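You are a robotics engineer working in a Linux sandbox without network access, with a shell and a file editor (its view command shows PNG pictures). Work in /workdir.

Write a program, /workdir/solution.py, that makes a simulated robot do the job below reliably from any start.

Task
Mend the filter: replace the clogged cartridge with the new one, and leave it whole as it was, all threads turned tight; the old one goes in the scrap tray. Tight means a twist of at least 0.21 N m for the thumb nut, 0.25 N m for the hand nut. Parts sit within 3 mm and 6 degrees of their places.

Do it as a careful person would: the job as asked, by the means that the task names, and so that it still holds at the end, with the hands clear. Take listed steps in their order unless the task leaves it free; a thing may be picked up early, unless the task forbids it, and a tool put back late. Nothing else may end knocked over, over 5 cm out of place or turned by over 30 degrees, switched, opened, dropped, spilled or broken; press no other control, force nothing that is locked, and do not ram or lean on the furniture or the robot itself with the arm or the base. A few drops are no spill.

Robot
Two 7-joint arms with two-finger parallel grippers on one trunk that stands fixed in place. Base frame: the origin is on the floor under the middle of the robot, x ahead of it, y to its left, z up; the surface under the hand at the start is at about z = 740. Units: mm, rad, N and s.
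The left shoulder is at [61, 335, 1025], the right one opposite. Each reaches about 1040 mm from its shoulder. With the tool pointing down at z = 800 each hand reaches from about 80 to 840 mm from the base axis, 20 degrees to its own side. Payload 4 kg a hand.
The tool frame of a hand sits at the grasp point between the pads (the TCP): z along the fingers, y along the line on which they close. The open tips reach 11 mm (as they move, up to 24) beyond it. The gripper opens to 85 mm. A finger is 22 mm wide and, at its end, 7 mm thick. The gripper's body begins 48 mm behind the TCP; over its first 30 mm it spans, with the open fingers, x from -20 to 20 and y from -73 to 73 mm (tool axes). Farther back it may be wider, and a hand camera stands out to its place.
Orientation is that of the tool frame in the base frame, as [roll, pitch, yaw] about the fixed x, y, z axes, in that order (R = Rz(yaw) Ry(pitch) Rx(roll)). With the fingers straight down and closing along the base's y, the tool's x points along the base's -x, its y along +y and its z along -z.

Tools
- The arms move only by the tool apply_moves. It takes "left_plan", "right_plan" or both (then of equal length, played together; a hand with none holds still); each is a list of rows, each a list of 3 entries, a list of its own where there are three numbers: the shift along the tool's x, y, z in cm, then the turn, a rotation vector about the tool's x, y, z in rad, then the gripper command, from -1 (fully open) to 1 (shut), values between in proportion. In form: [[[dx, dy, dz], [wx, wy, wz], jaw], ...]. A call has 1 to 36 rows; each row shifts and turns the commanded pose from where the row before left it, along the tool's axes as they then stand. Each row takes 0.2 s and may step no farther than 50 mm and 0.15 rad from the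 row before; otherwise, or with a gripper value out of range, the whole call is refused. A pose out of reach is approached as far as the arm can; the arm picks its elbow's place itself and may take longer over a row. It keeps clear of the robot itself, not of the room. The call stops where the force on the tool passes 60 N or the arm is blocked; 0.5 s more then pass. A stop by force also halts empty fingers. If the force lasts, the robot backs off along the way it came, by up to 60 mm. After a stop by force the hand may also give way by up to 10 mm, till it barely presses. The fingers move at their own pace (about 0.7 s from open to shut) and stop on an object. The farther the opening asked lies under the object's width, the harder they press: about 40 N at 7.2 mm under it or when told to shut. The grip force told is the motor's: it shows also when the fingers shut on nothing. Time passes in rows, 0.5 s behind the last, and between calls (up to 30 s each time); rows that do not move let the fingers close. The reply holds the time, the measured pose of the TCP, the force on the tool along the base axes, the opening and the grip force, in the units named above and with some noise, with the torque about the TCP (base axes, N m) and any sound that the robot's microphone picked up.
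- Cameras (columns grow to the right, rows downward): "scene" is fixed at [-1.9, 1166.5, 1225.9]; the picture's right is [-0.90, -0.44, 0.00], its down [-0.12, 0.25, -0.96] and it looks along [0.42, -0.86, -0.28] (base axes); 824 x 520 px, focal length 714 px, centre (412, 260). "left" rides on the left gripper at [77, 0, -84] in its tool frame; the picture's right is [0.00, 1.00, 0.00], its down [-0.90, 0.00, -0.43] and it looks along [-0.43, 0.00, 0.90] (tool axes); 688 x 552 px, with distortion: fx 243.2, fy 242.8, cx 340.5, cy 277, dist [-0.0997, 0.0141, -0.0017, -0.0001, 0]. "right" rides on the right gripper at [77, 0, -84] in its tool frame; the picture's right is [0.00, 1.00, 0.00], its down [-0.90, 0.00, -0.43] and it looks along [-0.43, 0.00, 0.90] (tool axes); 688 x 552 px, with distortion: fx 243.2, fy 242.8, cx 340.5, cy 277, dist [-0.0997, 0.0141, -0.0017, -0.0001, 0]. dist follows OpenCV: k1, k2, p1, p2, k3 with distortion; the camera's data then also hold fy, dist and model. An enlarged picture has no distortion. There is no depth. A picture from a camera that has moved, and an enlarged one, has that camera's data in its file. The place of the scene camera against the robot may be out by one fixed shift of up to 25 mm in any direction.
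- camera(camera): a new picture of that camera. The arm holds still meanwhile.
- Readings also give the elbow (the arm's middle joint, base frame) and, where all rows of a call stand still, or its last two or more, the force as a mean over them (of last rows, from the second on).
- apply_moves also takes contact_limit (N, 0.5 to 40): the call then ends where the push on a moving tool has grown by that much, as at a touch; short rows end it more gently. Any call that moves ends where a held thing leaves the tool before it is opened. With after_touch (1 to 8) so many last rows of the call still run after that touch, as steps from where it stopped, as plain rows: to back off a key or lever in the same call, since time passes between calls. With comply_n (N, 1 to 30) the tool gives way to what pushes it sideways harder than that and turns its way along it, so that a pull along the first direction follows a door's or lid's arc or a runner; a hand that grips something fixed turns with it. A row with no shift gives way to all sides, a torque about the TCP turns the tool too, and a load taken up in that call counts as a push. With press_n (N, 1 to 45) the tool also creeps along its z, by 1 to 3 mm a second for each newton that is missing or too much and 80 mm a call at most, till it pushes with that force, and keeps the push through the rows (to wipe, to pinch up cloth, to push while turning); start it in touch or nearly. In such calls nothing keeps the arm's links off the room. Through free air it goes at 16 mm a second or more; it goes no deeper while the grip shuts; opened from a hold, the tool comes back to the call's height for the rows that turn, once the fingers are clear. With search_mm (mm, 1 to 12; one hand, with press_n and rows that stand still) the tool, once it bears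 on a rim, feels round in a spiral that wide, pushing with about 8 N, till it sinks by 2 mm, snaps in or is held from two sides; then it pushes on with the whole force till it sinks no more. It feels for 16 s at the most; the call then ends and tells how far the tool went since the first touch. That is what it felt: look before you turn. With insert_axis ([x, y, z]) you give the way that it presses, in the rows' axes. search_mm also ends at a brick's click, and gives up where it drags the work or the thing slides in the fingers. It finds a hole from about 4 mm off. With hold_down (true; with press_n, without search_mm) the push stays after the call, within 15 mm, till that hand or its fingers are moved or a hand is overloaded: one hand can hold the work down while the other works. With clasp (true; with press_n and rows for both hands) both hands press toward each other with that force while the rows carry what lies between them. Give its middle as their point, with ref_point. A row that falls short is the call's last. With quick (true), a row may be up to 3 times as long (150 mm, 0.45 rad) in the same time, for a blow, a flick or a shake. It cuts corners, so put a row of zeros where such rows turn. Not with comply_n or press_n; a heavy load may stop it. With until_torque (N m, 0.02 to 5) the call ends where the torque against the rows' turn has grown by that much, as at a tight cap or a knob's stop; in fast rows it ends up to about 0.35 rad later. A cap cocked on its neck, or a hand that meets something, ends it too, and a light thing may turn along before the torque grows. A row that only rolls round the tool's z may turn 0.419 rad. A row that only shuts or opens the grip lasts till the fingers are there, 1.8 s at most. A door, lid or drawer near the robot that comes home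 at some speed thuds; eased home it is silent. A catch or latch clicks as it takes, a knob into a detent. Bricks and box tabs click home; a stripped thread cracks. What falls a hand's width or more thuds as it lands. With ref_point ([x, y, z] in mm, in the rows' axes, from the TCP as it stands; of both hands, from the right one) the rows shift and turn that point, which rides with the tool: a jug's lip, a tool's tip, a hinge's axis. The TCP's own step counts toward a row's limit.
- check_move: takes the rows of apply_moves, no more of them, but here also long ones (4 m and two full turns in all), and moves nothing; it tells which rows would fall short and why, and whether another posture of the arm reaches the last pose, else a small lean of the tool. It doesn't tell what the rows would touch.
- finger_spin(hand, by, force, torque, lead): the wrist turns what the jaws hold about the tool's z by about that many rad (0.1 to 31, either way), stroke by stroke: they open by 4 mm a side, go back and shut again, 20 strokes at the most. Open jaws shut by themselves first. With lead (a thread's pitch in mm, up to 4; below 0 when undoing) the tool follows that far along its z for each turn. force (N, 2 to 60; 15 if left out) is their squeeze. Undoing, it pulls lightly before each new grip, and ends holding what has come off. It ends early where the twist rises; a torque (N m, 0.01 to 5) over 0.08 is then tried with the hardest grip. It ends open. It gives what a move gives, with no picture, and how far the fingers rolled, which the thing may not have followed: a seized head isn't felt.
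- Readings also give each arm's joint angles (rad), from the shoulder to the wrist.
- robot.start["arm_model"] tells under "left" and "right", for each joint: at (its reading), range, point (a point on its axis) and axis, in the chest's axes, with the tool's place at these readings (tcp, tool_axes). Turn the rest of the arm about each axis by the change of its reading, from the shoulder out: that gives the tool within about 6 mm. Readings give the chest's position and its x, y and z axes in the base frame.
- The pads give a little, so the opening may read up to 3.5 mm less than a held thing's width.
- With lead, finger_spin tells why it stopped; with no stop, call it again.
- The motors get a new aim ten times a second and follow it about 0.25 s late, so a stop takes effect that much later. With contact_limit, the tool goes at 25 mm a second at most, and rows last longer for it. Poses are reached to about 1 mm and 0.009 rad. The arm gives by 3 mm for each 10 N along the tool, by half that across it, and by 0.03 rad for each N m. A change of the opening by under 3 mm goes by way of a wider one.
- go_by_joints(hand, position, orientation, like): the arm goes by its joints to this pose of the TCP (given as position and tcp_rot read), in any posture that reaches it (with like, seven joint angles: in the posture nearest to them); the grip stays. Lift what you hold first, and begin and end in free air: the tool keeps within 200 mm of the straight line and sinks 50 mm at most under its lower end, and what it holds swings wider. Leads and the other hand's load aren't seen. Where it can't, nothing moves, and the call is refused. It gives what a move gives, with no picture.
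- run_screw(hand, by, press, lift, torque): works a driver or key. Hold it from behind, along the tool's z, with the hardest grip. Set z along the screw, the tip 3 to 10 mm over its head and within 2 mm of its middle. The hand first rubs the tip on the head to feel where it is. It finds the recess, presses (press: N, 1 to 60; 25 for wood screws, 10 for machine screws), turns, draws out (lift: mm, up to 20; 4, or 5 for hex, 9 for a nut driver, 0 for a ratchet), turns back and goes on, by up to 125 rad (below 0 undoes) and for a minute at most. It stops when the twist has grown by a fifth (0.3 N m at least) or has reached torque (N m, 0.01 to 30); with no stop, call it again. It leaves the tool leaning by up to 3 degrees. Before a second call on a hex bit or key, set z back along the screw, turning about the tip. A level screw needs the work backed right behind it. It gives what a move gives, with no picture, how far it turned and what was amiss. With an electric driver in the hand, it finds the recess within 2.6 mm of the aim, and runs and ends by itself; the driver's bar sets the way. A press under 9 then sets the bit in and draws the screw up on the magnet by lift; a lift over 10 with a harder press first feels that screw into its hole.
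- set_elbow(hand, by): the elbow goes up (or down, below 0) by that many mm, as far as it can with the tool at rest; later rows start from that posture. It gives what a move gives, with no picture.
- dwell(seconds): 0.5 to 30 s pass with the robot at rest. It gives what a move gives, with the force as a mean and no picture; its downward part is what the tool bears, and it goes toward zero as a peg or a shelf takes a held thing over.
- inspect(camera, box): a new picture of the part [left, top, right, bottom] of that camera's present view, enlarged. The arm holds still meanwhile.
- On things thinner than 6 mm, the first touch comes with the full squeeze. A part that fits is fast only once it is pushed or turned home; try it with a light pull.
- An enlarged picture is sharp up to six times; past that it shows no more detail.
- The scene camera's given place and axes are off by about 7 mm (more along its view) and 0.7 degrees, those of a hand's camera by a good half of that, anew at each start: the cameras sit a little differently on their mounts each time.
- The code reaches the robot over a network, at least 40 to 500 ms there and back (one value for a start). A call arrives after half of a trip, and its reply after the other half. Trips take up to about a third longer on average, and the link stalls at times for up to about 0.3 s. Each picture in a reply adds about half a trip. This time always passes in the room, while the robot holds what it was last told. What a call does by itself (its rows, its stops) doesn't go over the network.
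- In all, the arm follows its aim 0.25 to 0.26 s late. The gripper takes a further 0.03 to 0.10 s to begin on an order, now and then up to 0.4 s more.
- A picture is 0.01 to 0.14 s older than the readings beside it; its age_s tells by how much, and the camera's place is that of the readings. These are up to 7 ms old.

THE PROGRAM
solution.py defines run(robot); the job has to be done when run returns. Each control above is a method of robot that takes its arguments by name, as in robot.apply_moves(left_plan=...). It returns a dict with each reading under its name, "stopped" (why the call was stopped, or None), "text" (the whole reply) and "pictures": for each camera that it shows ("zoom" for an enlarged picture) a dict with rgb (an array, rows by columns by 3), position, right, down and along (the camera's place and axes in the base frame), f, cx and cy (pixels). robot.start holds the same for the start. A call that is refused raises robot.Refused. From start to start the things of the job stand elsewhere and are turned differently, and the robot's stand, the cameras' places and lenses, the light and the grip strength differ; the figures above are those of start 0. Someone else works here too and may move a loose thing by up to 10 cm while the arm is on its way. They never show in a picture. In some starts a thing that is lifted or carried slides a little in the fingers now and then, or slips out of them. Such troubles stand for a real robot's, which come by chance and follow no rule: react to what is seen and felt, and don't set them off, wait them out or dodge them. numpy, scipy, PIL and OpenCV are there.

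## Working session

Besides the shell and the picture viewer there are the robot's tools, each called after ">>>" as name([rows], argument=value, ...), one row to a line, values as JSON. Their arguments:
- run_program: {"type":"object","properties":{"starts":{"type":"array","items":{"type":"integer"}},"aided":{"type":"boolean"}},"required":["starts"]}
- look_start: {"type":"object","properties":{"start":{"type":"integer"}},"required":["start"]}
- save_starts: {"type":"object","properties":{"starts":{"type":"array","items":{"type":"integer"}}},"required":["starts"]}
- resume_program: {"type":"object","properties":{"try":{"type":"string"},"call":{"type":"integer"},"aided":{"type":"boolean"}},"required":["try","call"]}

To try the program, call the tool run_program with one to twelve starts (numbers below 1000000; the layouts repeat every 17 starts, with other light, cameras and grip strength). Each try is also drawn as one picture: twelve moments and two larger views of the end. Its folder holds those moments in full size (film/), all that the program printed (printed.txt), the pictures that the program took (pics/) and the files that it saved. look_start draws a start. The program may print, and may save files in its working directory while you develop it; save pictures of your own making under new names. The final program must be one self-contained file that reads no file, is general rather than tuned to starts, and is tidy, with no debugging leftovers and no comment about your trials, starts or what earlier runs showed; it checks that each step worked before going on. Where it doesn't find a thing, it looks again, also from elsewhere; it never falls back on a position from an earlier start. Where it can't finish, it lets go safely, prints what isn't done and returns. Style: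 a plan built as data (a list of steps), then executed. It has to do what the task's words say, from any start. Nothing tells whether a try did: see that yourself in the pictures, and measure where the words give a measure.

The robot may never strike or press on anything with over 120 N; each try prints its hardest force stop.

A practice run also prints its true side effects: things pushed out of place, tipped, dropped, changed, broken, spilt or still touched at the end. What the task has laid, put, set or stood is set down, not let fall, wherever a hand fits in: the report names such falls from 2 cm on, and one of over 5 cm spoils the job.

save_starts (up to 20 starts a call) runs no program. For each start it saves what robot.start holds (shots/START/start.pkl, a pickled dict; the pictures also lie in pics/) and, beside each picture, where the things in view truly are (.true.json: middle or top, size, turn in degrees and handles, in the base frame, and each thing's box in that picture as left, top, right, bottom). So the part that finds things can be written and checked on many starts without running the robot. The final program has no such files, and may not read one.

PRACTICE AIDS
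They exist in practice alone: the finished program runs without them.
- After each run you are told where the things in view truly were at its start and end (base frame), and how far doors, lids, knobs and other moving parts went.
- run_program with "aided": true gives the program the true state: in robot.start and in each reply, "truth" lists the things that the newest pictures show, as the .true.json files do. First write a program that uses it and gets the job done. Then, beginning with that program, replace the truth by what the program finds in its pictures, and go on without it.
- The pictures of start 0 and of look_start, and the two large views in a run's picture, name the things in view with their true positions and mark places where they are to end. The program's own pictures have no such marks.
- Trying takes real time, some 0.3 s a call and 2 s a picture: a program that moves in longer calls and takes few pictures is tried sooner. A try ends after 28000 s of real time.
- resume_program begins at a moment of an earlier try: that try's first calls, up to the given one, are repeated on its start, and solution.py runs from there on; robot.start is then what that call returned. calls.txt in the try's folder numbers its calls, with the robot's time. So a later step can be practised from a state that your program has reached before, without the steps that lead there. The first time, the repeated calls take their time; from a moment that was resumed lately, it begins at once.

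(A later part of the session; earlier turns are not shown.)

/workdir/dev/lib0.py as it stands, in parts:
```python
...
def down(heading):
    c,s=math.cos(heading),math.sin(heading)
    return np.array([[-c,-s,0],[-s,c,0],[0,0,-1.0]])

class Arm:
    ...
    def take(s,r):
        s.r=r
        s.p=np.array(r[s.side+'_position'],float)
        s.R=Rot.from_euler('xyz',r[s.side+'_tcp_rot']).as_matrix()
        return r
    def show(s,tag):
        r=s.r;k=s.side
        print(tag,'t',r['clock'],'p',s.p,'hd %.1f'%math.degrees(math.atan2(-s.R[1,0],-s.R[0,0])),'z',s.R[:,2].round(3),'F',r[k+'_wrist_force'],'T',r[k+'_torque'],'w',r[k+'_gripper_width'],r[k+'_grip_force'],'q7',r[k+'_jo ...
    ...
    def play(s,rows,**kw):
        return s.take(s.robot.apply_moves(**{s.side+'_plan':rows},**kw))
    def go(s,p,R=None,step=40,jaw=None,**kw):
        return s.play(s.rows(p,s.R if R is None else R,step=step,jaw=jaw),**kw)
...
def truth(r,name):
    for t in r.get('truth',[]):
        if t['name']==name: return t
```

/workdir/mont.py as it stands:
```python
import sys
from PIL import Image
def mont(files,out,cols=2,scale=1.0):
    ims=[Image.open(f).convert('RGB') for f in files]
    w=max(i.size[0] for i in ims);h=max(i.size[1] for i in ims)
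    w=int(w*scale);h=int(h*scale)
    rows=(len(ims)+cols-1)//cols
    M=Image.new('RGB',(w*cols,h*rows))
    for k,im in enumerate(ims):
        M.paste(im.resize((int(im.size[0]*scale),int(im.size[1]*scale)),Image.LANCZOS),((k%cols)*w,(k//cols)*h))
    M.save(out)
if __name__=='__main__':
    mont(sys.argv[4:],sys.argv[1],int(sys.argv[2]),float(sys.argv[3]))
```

>>> run_program(starts=[0], aided=true)

```text
start 0: the program ran to its end; ended at 62 s after 20 calls; force stops 0; side effects: none; picture: runs/003_start0/film.png
truly, at the start (base frame, mm): filter head middle [454.0, 168.0, 827.0], turned -106.0 degrees; new cartridge middle [441.0, 406.0, 778.0], turned 110.0 degrees; carbon cartridge middle [444.0, 133.0, 804.0], turned -106.0 degrees; clamp bar middle [454.0, 168.0, 841.0], turned -106.0 degrees; filter cover middle [454.0, 168.0, 829.0], turned -106.0 degrees; sealing washer middle [454.0, 168.0, 898.0], turned -106.0 degrees; thumb nut middle [454.0, 168.0, 854.0], turned -106.0 degrees; hand nut middle [454.0, 168.0, 913.0], turned -106.0 degrees; clogged cartridge middle [464.0, 202.0, 804.0], turned -106.0 degrees; scrap top [508.0, -101.0, 744.0], turned -82.0 degrees; scrap tray middle [508.0, -101.0, 757.0], turned -82.0 degrees; filter leaflet middle [750.0, 246.0, 873.0], turned -95.0 degrees
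truly, at the end (base frame, mm): filter head middle [454.0, 168.0, 827.0], turned -106.0 degrees; new cartridge middle [441.0, 406.0, 778.0], turned 110.0 degrees; carbon cartridge middle [444.0, 133.0, 804.0], turned -106.0 degrees; clamp bar middle [454.0, 168.0, 841.0], turned -106.0 degrees; filter cover middle [454.0, 168.0, 829.0], turned -106.0 degrees; sealing washer middle [454.0, 168.0, 898.0], turned -106.0 degrees; thumb nut middle [454.0, 168.0, 854.0], turned -106.0 degrees; hand nut middle [454.0, 168.0, 914.0], turned -107.0 degrees; clogged cartridge middle [464.0, 202.0, 804.0], turned -106.0 degrees; scrap top [508.0, -101.0, 744.0], turned -82.0 degrees; filter leaflet middle [750.0, 246.0, 873.0], turned -95.0 degrees; scrap tray middle [508.0, -101.0, 757.0], turned -82.0 degrees
0.3 0.0 q7 -1.646 stop None pics []
w50 t 9.5 p [ 454.   167.1 1001.2] hd -106.0 z [-0.004 -0.001 -1.   ] F [0.2, 1.0, -0.6] T [0.01, 0.0, 0.04] w 50.4 0.1 q7 -1.646 stop None pics []
w40 t 10.4 p [ 454.   167.1 1001.2] hd -106.0 z [-0.004 -0.001 -1.   ] F [0.8, 0.8, 0.4] T [-0.02, 0.02, 0.02] w 40.4 0.1 q7 -1.646 stop None pics []
w30 t 11.4 p [ 454.   167.1 1001.2] hd -106.0 z [-0.004 -0.001 -1.   ] F [-0.8, 0.2, 0.5] T [-0.01, 0.0, 0.0] w 30.3 0.1 q7 -1.646 stop None pics []
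w20 t 12.4 p [ 454.   167.1 1001.2] hd -106.0 z [-0.004 -0.001 -1.   ] F [-0.1, 0.4, 0.5] T [0.01, 0.0, 0.04] w 20.2 0.0 q7 -1.646 stop None pics []
w10 t 13.3 p [ 454.   167.1 1001.2] hd -106.0 z [-0.004 -0.001 -1.   ] F [0.6, 0.0, -0.1] T [-0.01, 0.01, -0.03] w 10.4 0.0 q7 -1.646 stop None pics []
w0 t 14.3 p [ 454.   167.1 1001.2] hd -106.0 z [-0.004 -0.001 -1.   ] F [0.1, 0.5, -0.2] T [0.02, -0.02, -0.02] w 0.1 29.9 q7 -1.646 stop None pics []
w50 t 15.5 p [ 454.   167.1 1001.2] hd -106.0 z [-0.004 -0.001 -1.   ] F [-0.2, -0.1, 0.4] T [-0.02, -0.01, 0.03] w 49.9 0.1 q7 -1.646 stop None pics []
down t 19.0 p [454.3 167.4 927.1] hd -106.0 z [ 0.006 -0.004 -1.   ] F [-0.4, -0.1, 0.2] T [0.02, 0.01, 0.01] w 49.9 0.2 q7 -1.634 stop None pics []
down t 19.8 p [454.4 167.5 927.1] hd -106.0 z [ 0.003  0.004 -1.   ] F [0.1, -0.3, -0.2] T [0.04, -0.01, 0.01] w 49.9 0.0 q7 -1.641 stop None pics []
spin t 62.4 p [454.2 167.3 929. ] hd -106.3 z [-0.003  0.001 -1.   ] F [0.7, -0.3, 0.1] T [-0.03, 0.0, 0.0] w 55.2 0.1 q7 -1.347 stop None pics []
clock: 62.4
left_position: [454.2, 167.3, 929.0]
left_tcp_rot: [-3.138, 0.0, 1.287]
left_wrist_force: [0.7, -0.3, 0.1]
left_mean force: [-0.08, -0.01, 0.02]
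left_torque: [-0.03, 0.0, 0.0]
left_gripper_width: 55.2
left_grip_force: 0.1
left_joint angles: [0.873, 0.456, 0.691, 1.77, -0.332, 1.038, -1.347]
left_elbow: [189.9, 190.0, 1401.7]
right_position: [351.3, -299.9, 1061.5]
right_tcp_rot: [-3.141, 0.0, 3.141]
right_wrist_force: [-1.3, -0.5, -0.1]
right_mean force: [-0.12, -0.21, -0.1]
right_torque: [0.03, 0.0, 0.04]
right_gripper_width: 85.4
right_grip_force: 0.0
right_joint angles: [0.157, -0.031, 0.058, 1.84, 0.002, 1.333, 3.04]
right_elbow: [48.2, -335.0, 1443.4]
chest position: [0.1, 0.0, 1024.7]
chest axes: [[1.0, 0.0, 0.0], [0.0, 1.0, 0.0], [0.0, 0.0, 1.0]]
fingers rolled: -6.283
strokes: 4 90.05068516731262
{'name': 'hand nut', 'centre': [454.0, 168.0, 914.0], 'size': [38.0, 38.0, 20.0], 'yaw': -107.0, 'tilt': 0, 'foot_top_z': [904.0, 924.0]}
```

```bash
cd /workdir; R=runs/003_start0; grep -v '^left_\|^right_\|^chest' $R/printed.txt | cut -c1-400 | head -24; cat $R/calls.txt; ls $R/pics; python3 mont.py pics/a.png 2 1 $(ls $R/pics/00[1-9]*.png $R/pics/01*.png 2>/dev/null| head -4)
```

```text
<class 'list'> [{'name': 'filter head', 'centre': [454.0, 168.0, 827.0], 'size': [206.0, 156.0, 173.0], 'yaw': -106.0, 'tilt': 0, 'foot_top_z': [740.0, 913.0]}, {'name': 'new cartridge', 'centre': [441.0, 406.0, 778.0], 'size': [36.0, 36.0, 77.0], 'yaw': 110.0, 'tilt': 0, 'foot_top_z': [740.0, 817.0]}, {'name': 'c
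r t 2.2 p [ 351.3 -300.6 1061.8] hd -0.0 z [ 0.     0.002 -1.   ] F [-0.1, -0.3, -0.3] T [-0.02, 0.01, 0.0] w 85.4 0.1 q7 3.044 stop None pics []
clock: 2.2
right joints allow a turn about the tool's z of: [6.109, 0.0]
above t 5.5 p [454.3 167.6 998.9] hd -106.1 z [-0.003  0.001 -1.   ] F [0.8, -1.7, -0.9] T [0.01, 0.03, -0.01] w 85.3 0.0 q7 -1.644 stop None pics []
above t 6.3 p [454.6 169.3 999.6] hd -106.0 z [ 0.002  0.001 -1.   ] F [-0.2, 0.1, -0.4] T [-0.04, 0.03, 0.0] w 85.3 0.1 q7 -1.646 stop None pics []
above t 7.1 p [ 453.8  167.  1001.2] hd -106.0 z [ 0.005  0.003 -1.   ] F [0.6, 0.3, -1.4] T [0.01, -0.01, 0.02] w 85.3 0.0 q7 -1.653 stop None pics []
taken dict_keys(['stopped', 'text', 'taken', 'truth', 'pictures'])
3.32 times; it has an f, cx and cy of its own (548, 688, 3)
w60 t 8.5 p [ 454.   167.1 1001.2] hd -106.0 z [-0.004 -0.001 -1.   ] F [0.3, 0.3, 0.5] T [0.01, -0.02, -0.02] w 60.3 0.0 q7 -1.646 stop None pics []
w50 t 9.5 p [ 454.   167.1 1001.2] hd -106.0 z [-0.004 -0.001 -1.   ] F [0.2, 1.0, -0.6] T [0.01, 0.0, 0.04] w 50.4 0.1 q7 -1.646 stop None pics []
w40 t 10.4 p [ 454.   167.1 1001.2] hd -106.0 z [-0.004 -0.001 -1.   ] F [0.8, 0.8, 0.4] T [-0.02, 0.02, 0.02] w 40.4 0.1 q7 -1.646 stop None pics []
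w30 t 11.4 p [ 454.   167.1 1001.2] hd -106.0 z [-0.004 -0.001 -1.   ] F [-0.8, 0.2, 0.5] T [-0.01, 0.0, 0.0] w 30.3 0.1 q7 -1.646 stop None pics []
w20 t 12.4 p [ 454.   167.1 1001.2] hd -106.0 z [-0.004 -0.001 -1.   ] F [-0.1, 0.4, 0.5] T [0.01, 0.0, 0.04] w 20.2 0.0 q7 -1.646 stop None pics []
w10 t 13.3 p [ 454.   167.1 1001.2] hd -106.0 z [-0.004 -0.001 -1.   ] F [0.6, 0.0, -0.1] T [-0.01, 0.01, -0.03] w 10.4 0.0 q7 -1.646 stop None pics []
w0 t 14.3 p [ 454.   167.1 1001.2] hd -106.0 z [-0.004 -0.001 -1.   ] F [0.1, 0.5, -0.2] T [0.02, -0.02, -0.02] w 0.1 29.9 q7 -1.646 stop None pics []
w50 t 15.5 p [ 454.   167.1 1001.2] hd -106.0 z [-0.004 -0.001 -1.   ] F [-0.2, -0.1, 0.4] T [-0.02, -0.01, 0.03] w 49.9 0.1 q7 -1.646 stop None pics []
down t 19.0 p [454.3 167.4 927.1] hd -106.0 z [ 0.006 -0.004 -1.   ] F [-0.4, -0.1, 0.2] T [0.02, 0.01, 0.01] w 49.9 0.2 q7 -1.634 stop None pics []
down t 19.8 p [454.4 167.5 927.1] hd -106.0 z [ 0.003  0.004 -1.   ] F [0.1, -0.3, -0.2] T [0.04, -0.01, 0.01] w 49.9 0.0 q7 -1.641 stop None pics []
spin t 62.4 p [454.2 167.3 929. ] hd -106.3 z [-0.003  0.001 -1.   ] F [0.7, -0.3, 0.1] T [-0.03, 0.0, 0.0] w 55.2 0.1 q7 -1.347 stop None pics []
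clock: 62.4
fingers rolled: -6.283
strokes: 4 90.05068516731262
{'name': 'hand nut', 'centre': [454.0, 168.0, 914.0], 'size': [38.0, 38.0, 20.0], 'yaw': -107.0, 'tilt': 0, 'foot_top_z': [904.0, 924.0]}
1 2.2 s apply_moves
2 5.5 s apply_moves
3 6.3 s apply_moves
4 7.1 s apply_moves
5 7.2 s camera
6 7.3 s inspect
7 8.5 s apply_moves
8 9.5 s apply_moves
9 10.4 s apply_moves
10 11.4 s apply_moves
11 12.4 s apply_moves
12 13.3 s apply_moves
13 14.3 s apply_moves
14 15.5 s apply_moves
15 19.0 s apply_moves
16 19.8 s apply_moves
17 19.9 s camera
18 20.0 s inspect
19 62.4 s finger_spin
20 62.4 s inspect
000_left.json
000_left.png
000_right.json
000_right.png
000_scene.json
000_scene.png
006_left.json
006_left.png
007_zoom.json
007_zoom.png
020_left.json
020_left.png
021_zoom.json
021_zoom.png
024_zoom.json
024_zoom.png
```

View /workdir/pics/a.png

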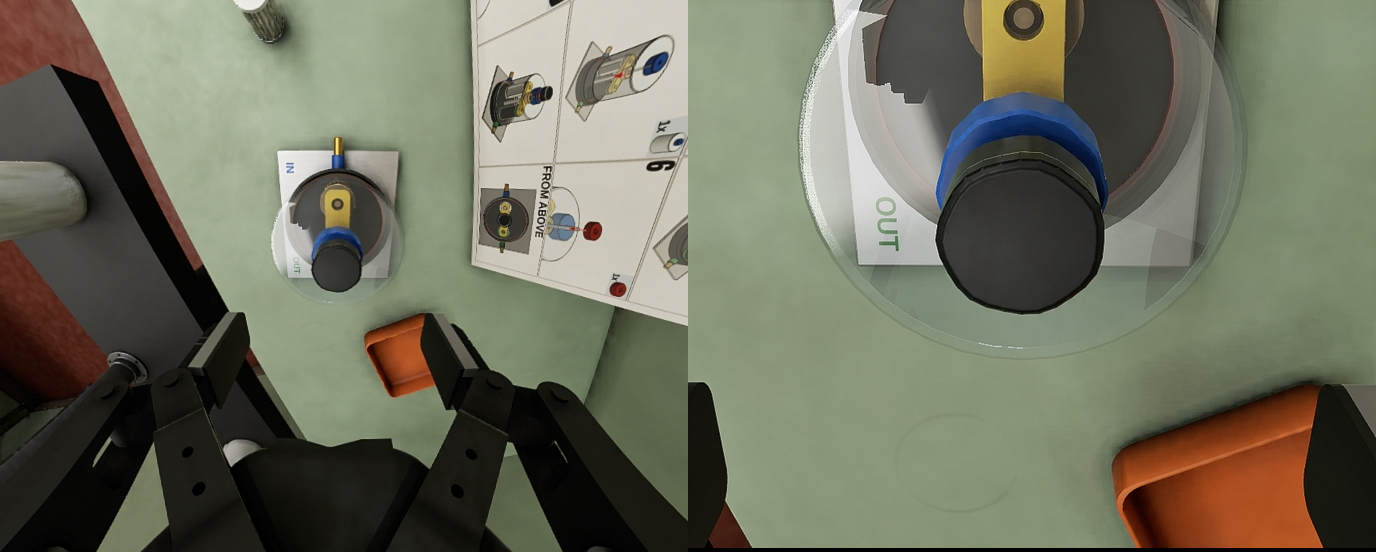

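```bash
cd /workdir; cat dev/lib0.py > solution.py; cat >> solution.py <<'E'
def run(robot):
    L=Arm(robot,'left');Rr=Arm(robot,'right')
    hn=truth(robot.start,'hand nut')
    c=np.array(hn['centre'][:2]);th=math.radians(hn['yaw'])
    t0=time.time();print('wall',t0)
    Rr.go([350,-250,1060]);L.take(Rr.r)
    L.go([*c,1000],down(math.radians(-120)));L.show('above');print(time.time()-t0)
    Z=[[0,0,0],[0,0,0],-1]
    for i in range(3):
        L.play([Z]);L.show('zero')
    L.take(robot.dwell(seconds=0.5));L.show('dwell')
    for i in range(4):
        L.play([[[0.03,0,0],[0,0,0],-1]]);L.show('x+.3')
    for i in range(2):
        L.play([[[0,0.1,0],[0,0,0],-1]]);L.show('y+1')
    for i in range(2):
        L.play([[[0,0,0.5],[0,0,0],-1]]);L.show('z+5')
    L.play([Z]);L.show('zero')
    print(time.time()-t0)
    L.play([[[0,0,0],[0,0,-0.419],-1]]*3);L.show('roll');print(time.time()-t0)
    L.play([Z]);L.show('zero')
    L.play([[[0,0,0],[0,0,0.419],-1]]*3);L.show('roll');print(time.time()-t0)
    print(L.r['text'].split('chest axes')[1])
    print(robot.check_move(left_plan=[[[0,0,0],[0,0,3],-1]])['text'])
    print(robot.check_move(left_plan=[[[0,0,0],[0,0,-3],-1]]))
E
```

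```text
(no output)
```

>>> run_program(starts=[0,1,2,3], aided=true)

```text
start 0: the program ran to its end; ended at 20 s after 20 calls; force stops 0; side effects: none; picture: runs/004_start0/film.png
truly, at the start (base frame, mm): filter head middle [454.0, 168.0, 827.0], turned -106.0 degrees; new cartridge middle [441.0, 406.0, 778.0], turned 110.0 degrees; carbon cartridge middle [444.0, 133.0, 804.0], turned -106.0 degrees; clamp bar middle [454.0, 168.0, 841.0], turned -106.0 degrees; filter cover middle [454.0, 168.0, 829.0], turned -106.0 degrees; sealing washer middle [454.0, 168.0, 898.0], turned -106.0 degrees; thumb nut middle [454.0, 168.0, 854.0], turned -106.0 degrees; hand nut middle [454.0, 168.0, 913.0], turned -106.0 degrees; clogged cartridge middle [464.0, 202.0, 804.0], turned -106.0 degrees; scrap top [508.0, -101.0, 744.0], turned -82.0 degrees; scrap tray middle [508.0, -101.0, 757.0], turned -82.0 degrees; filter leaflet middle [750.0, 246.0, 873.0], turned -95.0 degrees
truly, at the end (base frame, mm): filter head middle [454.0, 168.0, 827.0], turned -106.0 degrees; new cartridge middle [441.0, 406.0, 778.0], turned 110.0 degrees; carbon cartridge middle [444.0, 133.0, 804.0], turned -106.0 degrees; clamp bar middle [454.0, 168.0, 841.0], turned -106.0 degrees; filter cover middle [454.0, 168.0, 829.0], turned -106.0 degrees; sealing washer middle [454.0, 168.0, 898.0], turned -106.0 degrees; thumb nut middle [454.0, 168.0, 854.0], turned -106.0 degrees; hand nut middle [454.0, 168.0, 913.0], turned -106.0 degrees; clogged cartridge middle [464.0, 202.0, 804.0], turned -106.0 degrees; scrap top [508.0, -101.0, 744.0], turned -82.0 degrees; filter leaflet middle [750.0, 246.0, 873.0], turned -95.0 degrees; scrap tray middle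 [508.0, -101.0, 757.0], turned -82.0 degrees
29 stop None pics []
14.370024919509888
zero t 18.2 p [456.3 167.5 990.8] hd -48.0 z [ 0.    -0.003 -1.   ] F [0.3, 0.7, 0.7] T [0.01, -0.01, 0.0] w 85.3 0.0 q7 -2.288 stop None pics []
roll t 19.8 p [456.7 168.1 990.8] hd -120.1 z [-0.002 -0.001 -1.   ] F [1.0, 0.0, -0.3] T [-0.02, 0.0, -0.01] w 85.3 0.0 q7 -1.407 stop None pics []
16.79162859916687
: [[1.0, 0.0, 0.0], [0.0, 1.0, 0.0], [0.0, 0.0, 1.0]]
every row is in reach
{'stopped': None, 'text': 'left hand would fall short: row 1 (row 1: joint 6, 7 at its end (1 is at the shoulder); short by 1.0 mm and 0.244 rad; another posture of the arm reaches the last pose)', 'left hand would fall short': 'row 1 (row 1: joint 6, 7 at its end (1 is at the shoulder); short by 1.0 mm and 0.244 rad; another posture of the arm reaches the last pose)', 'truth': [{'name': 'filter head', 'centre': [454.0, 168.0, 827.0], 'size': [206.0, 156.0, 173.0], 'yaw': -106.0, 'tilt': 0, 'foot_top_z': [740.0, 913.0]}, {'name': 'new cartridge', 'centre': [441.0, 406.0, 778.0], 'size': [36.0, 36.0, 77.0], 'yaw': 110.0, 'tilt': 0, 'foot_top_z': [740.0, 817.0]}, {'name': 'carbon cartridge', 'centre': [444.0, 133.0, 804.0], 'size': [36.0, 36.0, 77.0], 'yaw': -106.0, 'tilt': 0, 'foot_top_z': [766.0, 843.0]}, {'name': 'clamp bar', 'centre': [454.0, 168.0, 841.0], 'size': [98.0, 24.0, 10.0], 'yaw': -106.0, 'tilt': 0, 'foot_top_z': [836.0, 846.0]}, {'name': 'filter cover', 'centre': [454.0, 168.0, 829.0], 'size': [123.0, 123.0, 127.0], 'yaw': -106.0, 'tilt': 0, 'foot_top_z': [766.0, 893.0]}, {'name': 'sealing washer', 'centre': [454.0, 168.0, 898.0], 'size': [27.0, 27.0, 10.0], 'yaw': -106.0, 'tilt': 0, 'foot_top_z': [893.0, 903.0]}, {'name': 'thumb nut', 'centre': [454.0, 168.0, 854.0], 'size': [30.0, 30.0, 16.0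], 'yaw': -106.0, 'tilt': 0, 'foot_top_z': [846.0, 862.0]}, {'name': 'hand nut', 'centre': [454.0, 168.0, 913.0], 'size': [38.0, 38.0, 20.0], 'yaw': -106.0, 'tilt': 0, 'foot_top_z': [903.0, 923.0]}, {'name': 'clogged cartridge', 'centre': [464.0, 202.0, 804.0], 'size': [36.0, 36.0, 77.0], 'yaw': -106.0, 'tilt': 0, 'foot_top_z': [766.0, 843.0]}, {'name': 'scrap', 'top': [508.0, -101.0, 744.0], 'size': [144.0, 114.0], 'yaw': -82.0}, {'name': 'filter leaflet', 'centre': [750.0, 246.0, 873.0], 'size': [420.0, 193.0, 265.0], 'yaw': -95.0, 'tilt': 0, 'foot_top_z': [740.0, 1005.0]}, {'name': 'scrap tray', 'centre': [508.0, -101.0, 757.0], 'size': [150.0, 120.0, 35.0], 'yaw': -82.0, 'tilt': 0, 'foot_top_z': [740.0, 775.0]}], 'pictures': {}}

start 1: the program ran to its end; ended at 23 s after 20 calls; force stops 0; side effects: none; picture: runs/004_start1/film.png
truly, at the start (base frame, mm): filter head middle [411.0, 195.0, 827.0], turned -40.0 degrees; new cartridge middle [466.0, 420.0, 778.0], turned 25.0 degrees; carbon cartridge middle [439.0, 172.0, 804.0], turned -40.0 degrees; clamp bar middle [411.0, 195.0, 841.0], turned -40.0 degrees; filter cover middle [411.0, 195.0, 829.0], turned -40.0 degrees; sealing washer middle [411.0, 195.0, 898.0], turned -40.0 degrees; thumb nut middle [411.0, 195.0, 854.0], turned -40.0 degrees; hand nut middle [411.0, 195.0, 913.0], turned -40.0 degrees; clogged cartridge middle [384.0, 218.0, 804.0], turned -40.0 degrees; scrap top [431.0, -91.0, 744.0], turned -88.0 degrees; scrap tray middle [431.0, -91.0, 757.0], turned -88.0 degrees; filter leaflet middle [714.0, 438.0, 873.0], turned -91.0 degrees
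truly, at the end (base frame, mm): filter head middle [411.0, 195.0, 827.0], turned -40.0 degrees; new cartridge middle [466.0, 420.0, 778.0], turned 25.0 degrees; carbon cartridge middle [439.0, 172.0, 804.0], turned -40.0 degrees; clamp bar middle [411.0, 195.0, 841.0], turned -40.0 degrees; filter cover middle [411.0, 195.0, 829.0], turned -40.0 degrees; sealing washer middle [411.0, 195.0, 898.0], turned -40.0 degrees; thumb nut middle [411.0, 195.0, 854.0], turned -40.0 degrees; hand nut middle [411.0, 195.0, 913.0], turned -40.0 degrees; clogged cartridge middle [384.0, 218.0, 804.0], turned -40.0 degrees; scrap top [431.0, -91.0, 744.0], turned -88.0 degrees; scrap tray middle [431.0, -91.0, 757.0], turned -88.0 degrees; filter leaflet middle [714.0, 438.0, 873.0], turned -91.0 degrees
8597497940063
roll t 19.7 p [ 412.9  246.5 1014.5] hd -10.0 z [-0.002 -0.    -1.   ] F [0.2, -0.3, 0.6] T [0.01, 0.03, -0.03] w 85.0 0.1 q7 2.475 stop None pics []
15.799689054489136
zero t 20.7 p [ 412.9  246.1 1014.6] hd -10.2 z [-0.001 -0.004 -1.   ] F [0.2, 0.5, -0.6] T [-0.02, 0.01, 0.02] w 85.0 0.1 q7 2.478 stop None pics []
roll t 22.3 p [ 413.1  246.  1014.6] hd -82.4 z [ 0.001 -0.003 -1.   ] F [0.5, 0.4, 0.6] T [-0.01, 0.07, -0.01] w 85.0 0.0 q7 3.061 stop None pics []
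17.631107091903687
: [[1.0, -0.0001, 0.0], [0.0001, 1.0, 0.0], [0.0, 0.0, 1.0]]
left hand would fall short: row 1 (row 1: joint 6, 7 at its end (1 is at the shoulder); short by 1.0 mm and 2.985 rad; another posture of the arm reaches the last pose)
{'stopped': None, 'text': 'every row is in reach', 'every row is in reach': '', 'truth': [{'name': 'filter head', 'centre': [411.0, 195.0, 827.0], 'size': [206.0, 156.0, 173.0], 'yaw': -40.0, 'tilt': 0, 'foot_top_z': [740.0, 913.0]}, {'name': 'new cartridge', 'centre': [466.0, 420.0, 778.0], 'size': [36.0, 36.0, 77.0], 'yaw': 25.0, 'tilt': 0, 'foot_top_z': [740.0, 817.0]}, {'name': 'carbon cartridge', 'centre': [439.0, 172.0, 804.0], 'size': [36.0, 36.0, 77.0], 'yaw': -40.0, 'tilt': 0, 'foot_top_z': [766.0, 843.0]}, {'name': 'clamp bar', 'centre': [411.0, 195.0, 841.0], 'size': [98.0, 24.0, 10.0], 'yaw': -40.0, 'tilt': 0, 'foot_top_z': [836.0, 846.0]}, {'name': 'filter cover', 'centre': [411.0, 195.0, 829.0], 'size': [123.0, 123.0, 127.0], 'yaw': -40.0, 'tilt': 0, 'foot_top_z': [766.0, 893.0]}, {'name': 'sealing washer', 'centre': [411.0, 195.0, 898.0], 'size': [27.0, 27.0, 10.0], 'yaw': -40.0, 'tilt': 0, 'foot_top_z': [893.0, 903.0]}, {'name': 'thumb nut', 'centre': [411.0, 195.0, 854.0], 'size': [30.0, 30.0, 16.0], 'yaw': -40.0, 'tilt': 0, 'foot_top_z': [846.0, 862.0]}, {'name': 'hand nut', 'centre': [411.0, 195.0, 913.0], 'size': [38.0, 38.0, 20.0], 'yaw': -40.0, 'tilt': 0, 'foot_top_z': [903.0, 923.0]}, {'name': 'clogged cartridge', 'centre': [384.0, 218.0, 804.0], 'size': [36.0, 36.0, 77.0], 'yaw': -40.0, 'tilt': 0, 'foot_top_z': [766.0, 843.0]}, {'name': 'scrap', 'top': [431.0, -91.0, 744.0], 'size': [144.0, 114.0], 'yaw': -88.0}, {'name': 'scrap tray', 'centre': [431.0, -91.0, 757.0], 'size': [150.0, 120.0, 35.0], 'yaw':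 -88.0, 'tilt': 0, 'foot_top_z': [740.0, 775.0]}, {'name': 'filter leaflet', 'centre': [714.0, 438.0, 873.0], 'size': [420.0, 193.0, 265.0], 'yaw': -91.0, 'tilt': 0, 'foot_top_z': [740.0, 1005.0]}], 'pictures': {}}

start 2: the program ran to its end; ended at 24 s after 20 calls; force stops 0; side effects: none; picture: runs/004_start2/film.png
truly, at the start (base frame, mm): filter head middle [609.0, 56.0, 827.0], turned -82.0 degrees; new cartridge middle [426.0, 284.0, 778.0], turned 105.0 degrees; carbon cartridge middle [614.0, 20.0, 804.0], turned -82.0 degrees; clamp bar middle [609.0, 56.0, 841.0], turned -82.0 degrees; filter cover middle [609.0, 56.0, 829.0], turned -82.0 degrees; sealing washer middle [609.0, 56.0, 898.0], turned -82.0 degrees; thumb nut middle [609.0, 56.0, 854.0], turned -82.0 degrees; hand nut middle [609.0, 56.0, 913.0], turned -82.0 degrees; clogged cartridge middle [604.0, 91.0, 804.0], turned -82.0 degrees; scrap top [533.0, -257.0, 744.0], turned -104.0 degrees; scrap tray middle [533.0, -257.0, 757.0], turned -104.0 degrees
truly, at the end (base frame, mm): filter head middle [609.0, 56.0, 827.0], turned -82.0 degrees; new cartridge middle [426.0, 284.0, 778.0], turned 105.0 degrees; carbon cartridge middle [614.0, 20.0, 804.0], turned -82.0 degrees; clamp bar middle [609.0, 56.0, 841.0], turned -82.0 degrees; filter cover middle [609.0, 56.0, 829.0], turned -82.0 degrees; sealing washer middle [609.0, 56.0, 898.0], turned -82.0 degrees; thumb nut middle [609.0, 56.0, 854.0], turned -82.0 degrees; hand nut middle [609.0, 56.0, 913.0], turned -82.0 degrees; clogged cartridge middle [604.0, 91.0, 804.0], turned -82.0 degrees; scrap top [533.0, -257.0, 744.0], turned -104.0 degrees; scrap tray middle [533.0, -257.0, 757.0],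 turned -104.0 degrees; filter leaflet middle [775.0, 415.0, 873.0], turned -79.0 degrees
 pics []
14.780768156051636
roll t 19.8 p [ 525.3  118.1 1025.1] hd 4.5 z [ 0.001 -0.002 -1.   ] F [0.6, 1.1, 0.2] T [-0.06, 0.0, 0.02] w 85.4 0.1 q7 2.126 stop None pics []
16.05109143257141
zero t 20.9 p [ 525.5  118.  1025.2] hd 4.1 z [ 0.002 -0.005 -1.   ] F [-0.4, -0.1, 0.5] T [0.03, 0.0, -0.01] w 85.4 0.1 q7 2.131 stop None pics []
roll t 22.7 p [ 526.7  118.6 1025.2] hd -68.1 z [-0.003 -0.001 -1.   ] F [1.0, -0.9, 0.1] T [0.01, -0.01, 0.0] w 85.4 0.1 q7 3.07 stop None pics []
18.2073655128479
: [[1.0, 0.0, 0.0], [0.0, 1.0, 0.0001], [0.0, -0.0001, 1.0]]
left hand would fall short: row 1 (row 1: joint 6, 7 at its end (1 is at the shoulder); short by 1.0 mm and 2.985 rad; another posture of the arm reaches the last pose)
{'stopped': None, 'text': 'every row is in reach', 'every row is in reach': '', 'truth': [{'name': 'filter head', 'centre': [609.0, 56.0, 827.0], 'size': [206.0, 156.0, 173.0], 'yaw': -82.0, 'tilt': 0, 'foot_top_z': [740.0, 913.0]}, {'name': 'new cartridge', 'centre': [426.0, 284.0, 778.0], 'size': [36.0, 36.0, 77.0], 'yaw': 105.0, 'tilt': 0, 'foot_top_z': [740.0, 817.0]}, {'name': 'carbon cartridge', 'centre': [614.0, 20.0, 804.0], 'size': [36.0, 36.0, 77.0], 'yaw': -82.0, 'tilt': 0, 'foot_top_z': [766.0, 843.0]}, {'name': 'clamp bar', 'centre': [609.0, 56.0, 841.0], 'size': [98.0, 24.0, 10.0], 'yaw': -82.0, 'tilt': 0, 'foot_top_z': [836.0, 846.0]}, {'name': 'filter cover', 'centre': [609.0, 56.0, 829.0], 'size': [123.0, 123.0, 127.0], 'yaw': -82.0, 'tilt': 0, 'foot_top_z': [766.0, 893.0]}, {'name': 'sealing washer', 'centre': [609.0, 56.0, 898.0], 'size': [27.0, 27.0, 10.0], 'yaw': -82.0, 'tilt': 0, 'foot_top_z': [893.0, 903.0]}, {'name': 'thumb nut', 'centre':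 [609.0, 56.0, 854.0], 'size': [30.0, 30.0, 16.0], 'yaw': -82.0, 'tilt': 0, 'foot_top_z': [846.0, 862.0]}, {'name': 'hand nut', 'centre': [609.0, 56.0, 913.0], 'size': [38.0, 38.0, 20.0], 'yaw': -82.0, 'tilt': 0, 'foot_top_z': [903.0, 923.0]}, {'name': 'clogged cartridge', 'centre': [604.0, 91.0, 804.0], 'size': [36.0, 36.0, 77.0], 'yaw': -82.0, 'tilt': 0, 'foot_top_z': [766.0, 843.0]}, {'name': 'scrap', 'top': [533.0, -257.0, 744.0], 'size': [144.0, 114.0], 'yaw': -104.0}, {'name': 'scrap tray', 'centre': [533.0, -257.0, 757.0], 'size': [150.0, 120.0, 35.0], 'yaw': -104.0, 'tilt': 0, 'foot_top_z': [740.0, 775.0]}, {'name': 'filter leaflet', 'centre': [775.0, 415.0, 873.0], 'size': [420.0, 193.0, 265.0], 'yaw': -79.0, 'tilt': 0, 'foot_top_z': [740.0, 1005.0]}], 'pictures': {}}

start 3: the program ran to its end; ended at 25 s after 20 calls; force stops 0; side effects: none; picture: runs/004_start3/film.png
truly, at the start (base frame, mm): filter head middle [392.0, 188.0, 827.0], turned -100.0 degrees; new cartridge middle [290.0, 35.0, 778.0], turned -161.0 degrees; carbon cartridge middle [386.0, 153.0, 804.0], turned -100.0 degrees; clamp bar middle [392.0, 188.0, 841.0], turned -100.0 degrees; filter cover middle [392.0, 188.0, 829.0], turned -100.0 degrees; sealing washer middle [392.0, 188.0, 898.0], turned -100.0 degrees; thumb nut middle [392.0, 188.0, 854.0], turned -100.0 degrees; hand nut middle [392.0, 188.0, 913.0], turned -100.0 degrees; clogged cartridge middle [398.0, 223.0, 804.0], turned -100.0 degrees; scrap top [327.0, -161.0, 744.0], turned -103.0 degrees; filter leaflet middle [689.0, 433.0, 873.0], turned -90.0 degrees; scrap tray middle [327.0, -161.0, 757.0], turned -103.0 degrees
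truly, at the end (base frame, mm): filter head middle [392.0, 188.0, 827.0], turned -100.0 degrees; new cartridge middle [290.0, 35.0, 778.0], turned -161.0 degrees; carbon cartridge middle [386.0, 153.0, 804.0], turned -100.0 degrees; clamp bar middle [392.0, 188.0, 841.0], turned -100.0 degrees; filter cover middle [392.0, 188.0, 829.0], turned -100.0 degrees; sealing washer middle [392.0, 188.0, 898.0], turned -100.0 degrees; thumb nut middle [392.0, 188.0, 854.0], turned -100.0 degrees; hand nut middle [392.0, 188.0, 913.0], turned -100.0 degrees; clogged cartridge middle [398.0, 223.0, 804.0], turned -100.0 degrees; scrap top [327.0, -161.0, 744.0], turned -103.0 degrees; scrap tray middle [327.0, -161.0, 757.0], turned -103.0 degrees; filter leaflet middle [689.0, 433.0, 873.0], turned -90.0 degrees
pics []
17.32231092453003
zero t 22.7 p [394.5 188.7 989.3] hd -47.9 z [-0.004 -0.001 -1.   ] F [-0.3, -0.3, -0.4] T [-0.01, -0.04, -0.01] w 85.1 0.0 q7 -1.993 stop None pics []
roll t 24.4 p [394.4 188.8 989.3] hd -120.0 z [-0.  0. -1.] F [0.8, 1.0, -0.8] T [-0.07, 0.04, 0.05] w 85.1 0.2 q7 -1.272 stop None pics []
19.731133460998535
: [[1.0, 0.0, -0.0001], [0.0, 1.0, -0.0001], [0.0001, 0.0001, 1.0]]
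every row is in reach
{'stopped': None, 'text': 'left hand would fall short: row 1 (row 1: joint 6, 7 at its end (1 is at the shoulder); short by 2.0 mm and 0.052 rad; another posture of the arm reaches the last pose)', 'left hand would fall short': 'row 1 (row 1: joint 6, 7 at its end (1 is at the shoulder); short by 2.0 mm and 0.052 rad; another posture of the arm reaches the last pose)', 'truth': [{'name': 'filter head', 'centre': [392.0, 188.0, 827.0], 'size': [206.0, 156.0, 173.0], 'yaw': -100.0, 'tilt': 0, 'foot_top_z': [740.0, 913.0]}, {'name': 'new cartridge', 'centre': [290.0, 35.0, 778.0], 'size': [36.0, 36.0, 77.0], 'yaw': -161.0, 'tilt': 0, 'foot_top_z': [740.0, 817.0]}, {'name': 'carbon cartridge', 'centre': [386.0, 153.0, 804.0], 'size': [36.0, 36.0, 77.0], 'yaw': -100.0, 'tilt': 0, 'foot_top_z': [766.0, 843.0]}, {'name': 'clamp bar', 'centre': [392.0, 188.0, 841.0], 'size': [98.0, 24.0, 10.0], 'yaw': -100.0, 'tilt': 0, 'foot_top_z': [836.0, 846.0]}, {'name': 'filter cover', 'centre': [392.0, 188.0, 829.0], 'size': [123.0, 123.0, 127.0], 'yaw': -100.0, 'tilt': 0, 'foot_top_z': [766.0, 893.0]}, {'name': 'sealing washer', 'centre': [392.0, 188.0, 898.0], 'size': [27.0, 27.0, 10.0], 'yaw': -100.0, 'tilt': 0, 'foot_top_z': [893.0, 903.0]}, {'name': 'thumb nut', 'centre': [392.0, 188.0, 854.0], 'size': [30.0, 30.0, 16.0], 'yaw': -100.0, 'tilt': 0, 'foot_top_z': [846.0, 862.0]}, {'name': 'hand nut', 'centre': [392.0, 188.0, 913.0], 'size': [38.0, 38.0, 20.0], 'yaw': -100.0, 'tilt': 0, 'foot_top_z': [903.0, 923.0]}, {'name': 'clogged cartridge', 'centre': [398.0, 223.0, 804.0], 'size': [36.0, 36.0, 77.0], 'yaw': -100.0, 'tilt': 0, 'foot_top_z': [766.0, 843.0]}, {'name': 'scrap', 'top': [327.0, -161.0, 744.0], 'size': [144.0, 114.0], 'yaw': -103.0}, {'name': 'scrap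 tray', 'centre': [327.0, -161.0, 757.0], 'size': [150.0, 120.0, 35.0], 'yaw': -103.0, 'tilt': 0, 'foot_top_z': [740.0, 775.0]}, {'name': 'filter leaflet', 'centre': [689.0, 433.0, 873.0], 'size': [420.0, 193.0, 265.0], 'yaw': -90.0, 'tilt': 0, 'foot_top_z': [740.0, 1005.0]}], 'pictures': {}}
```

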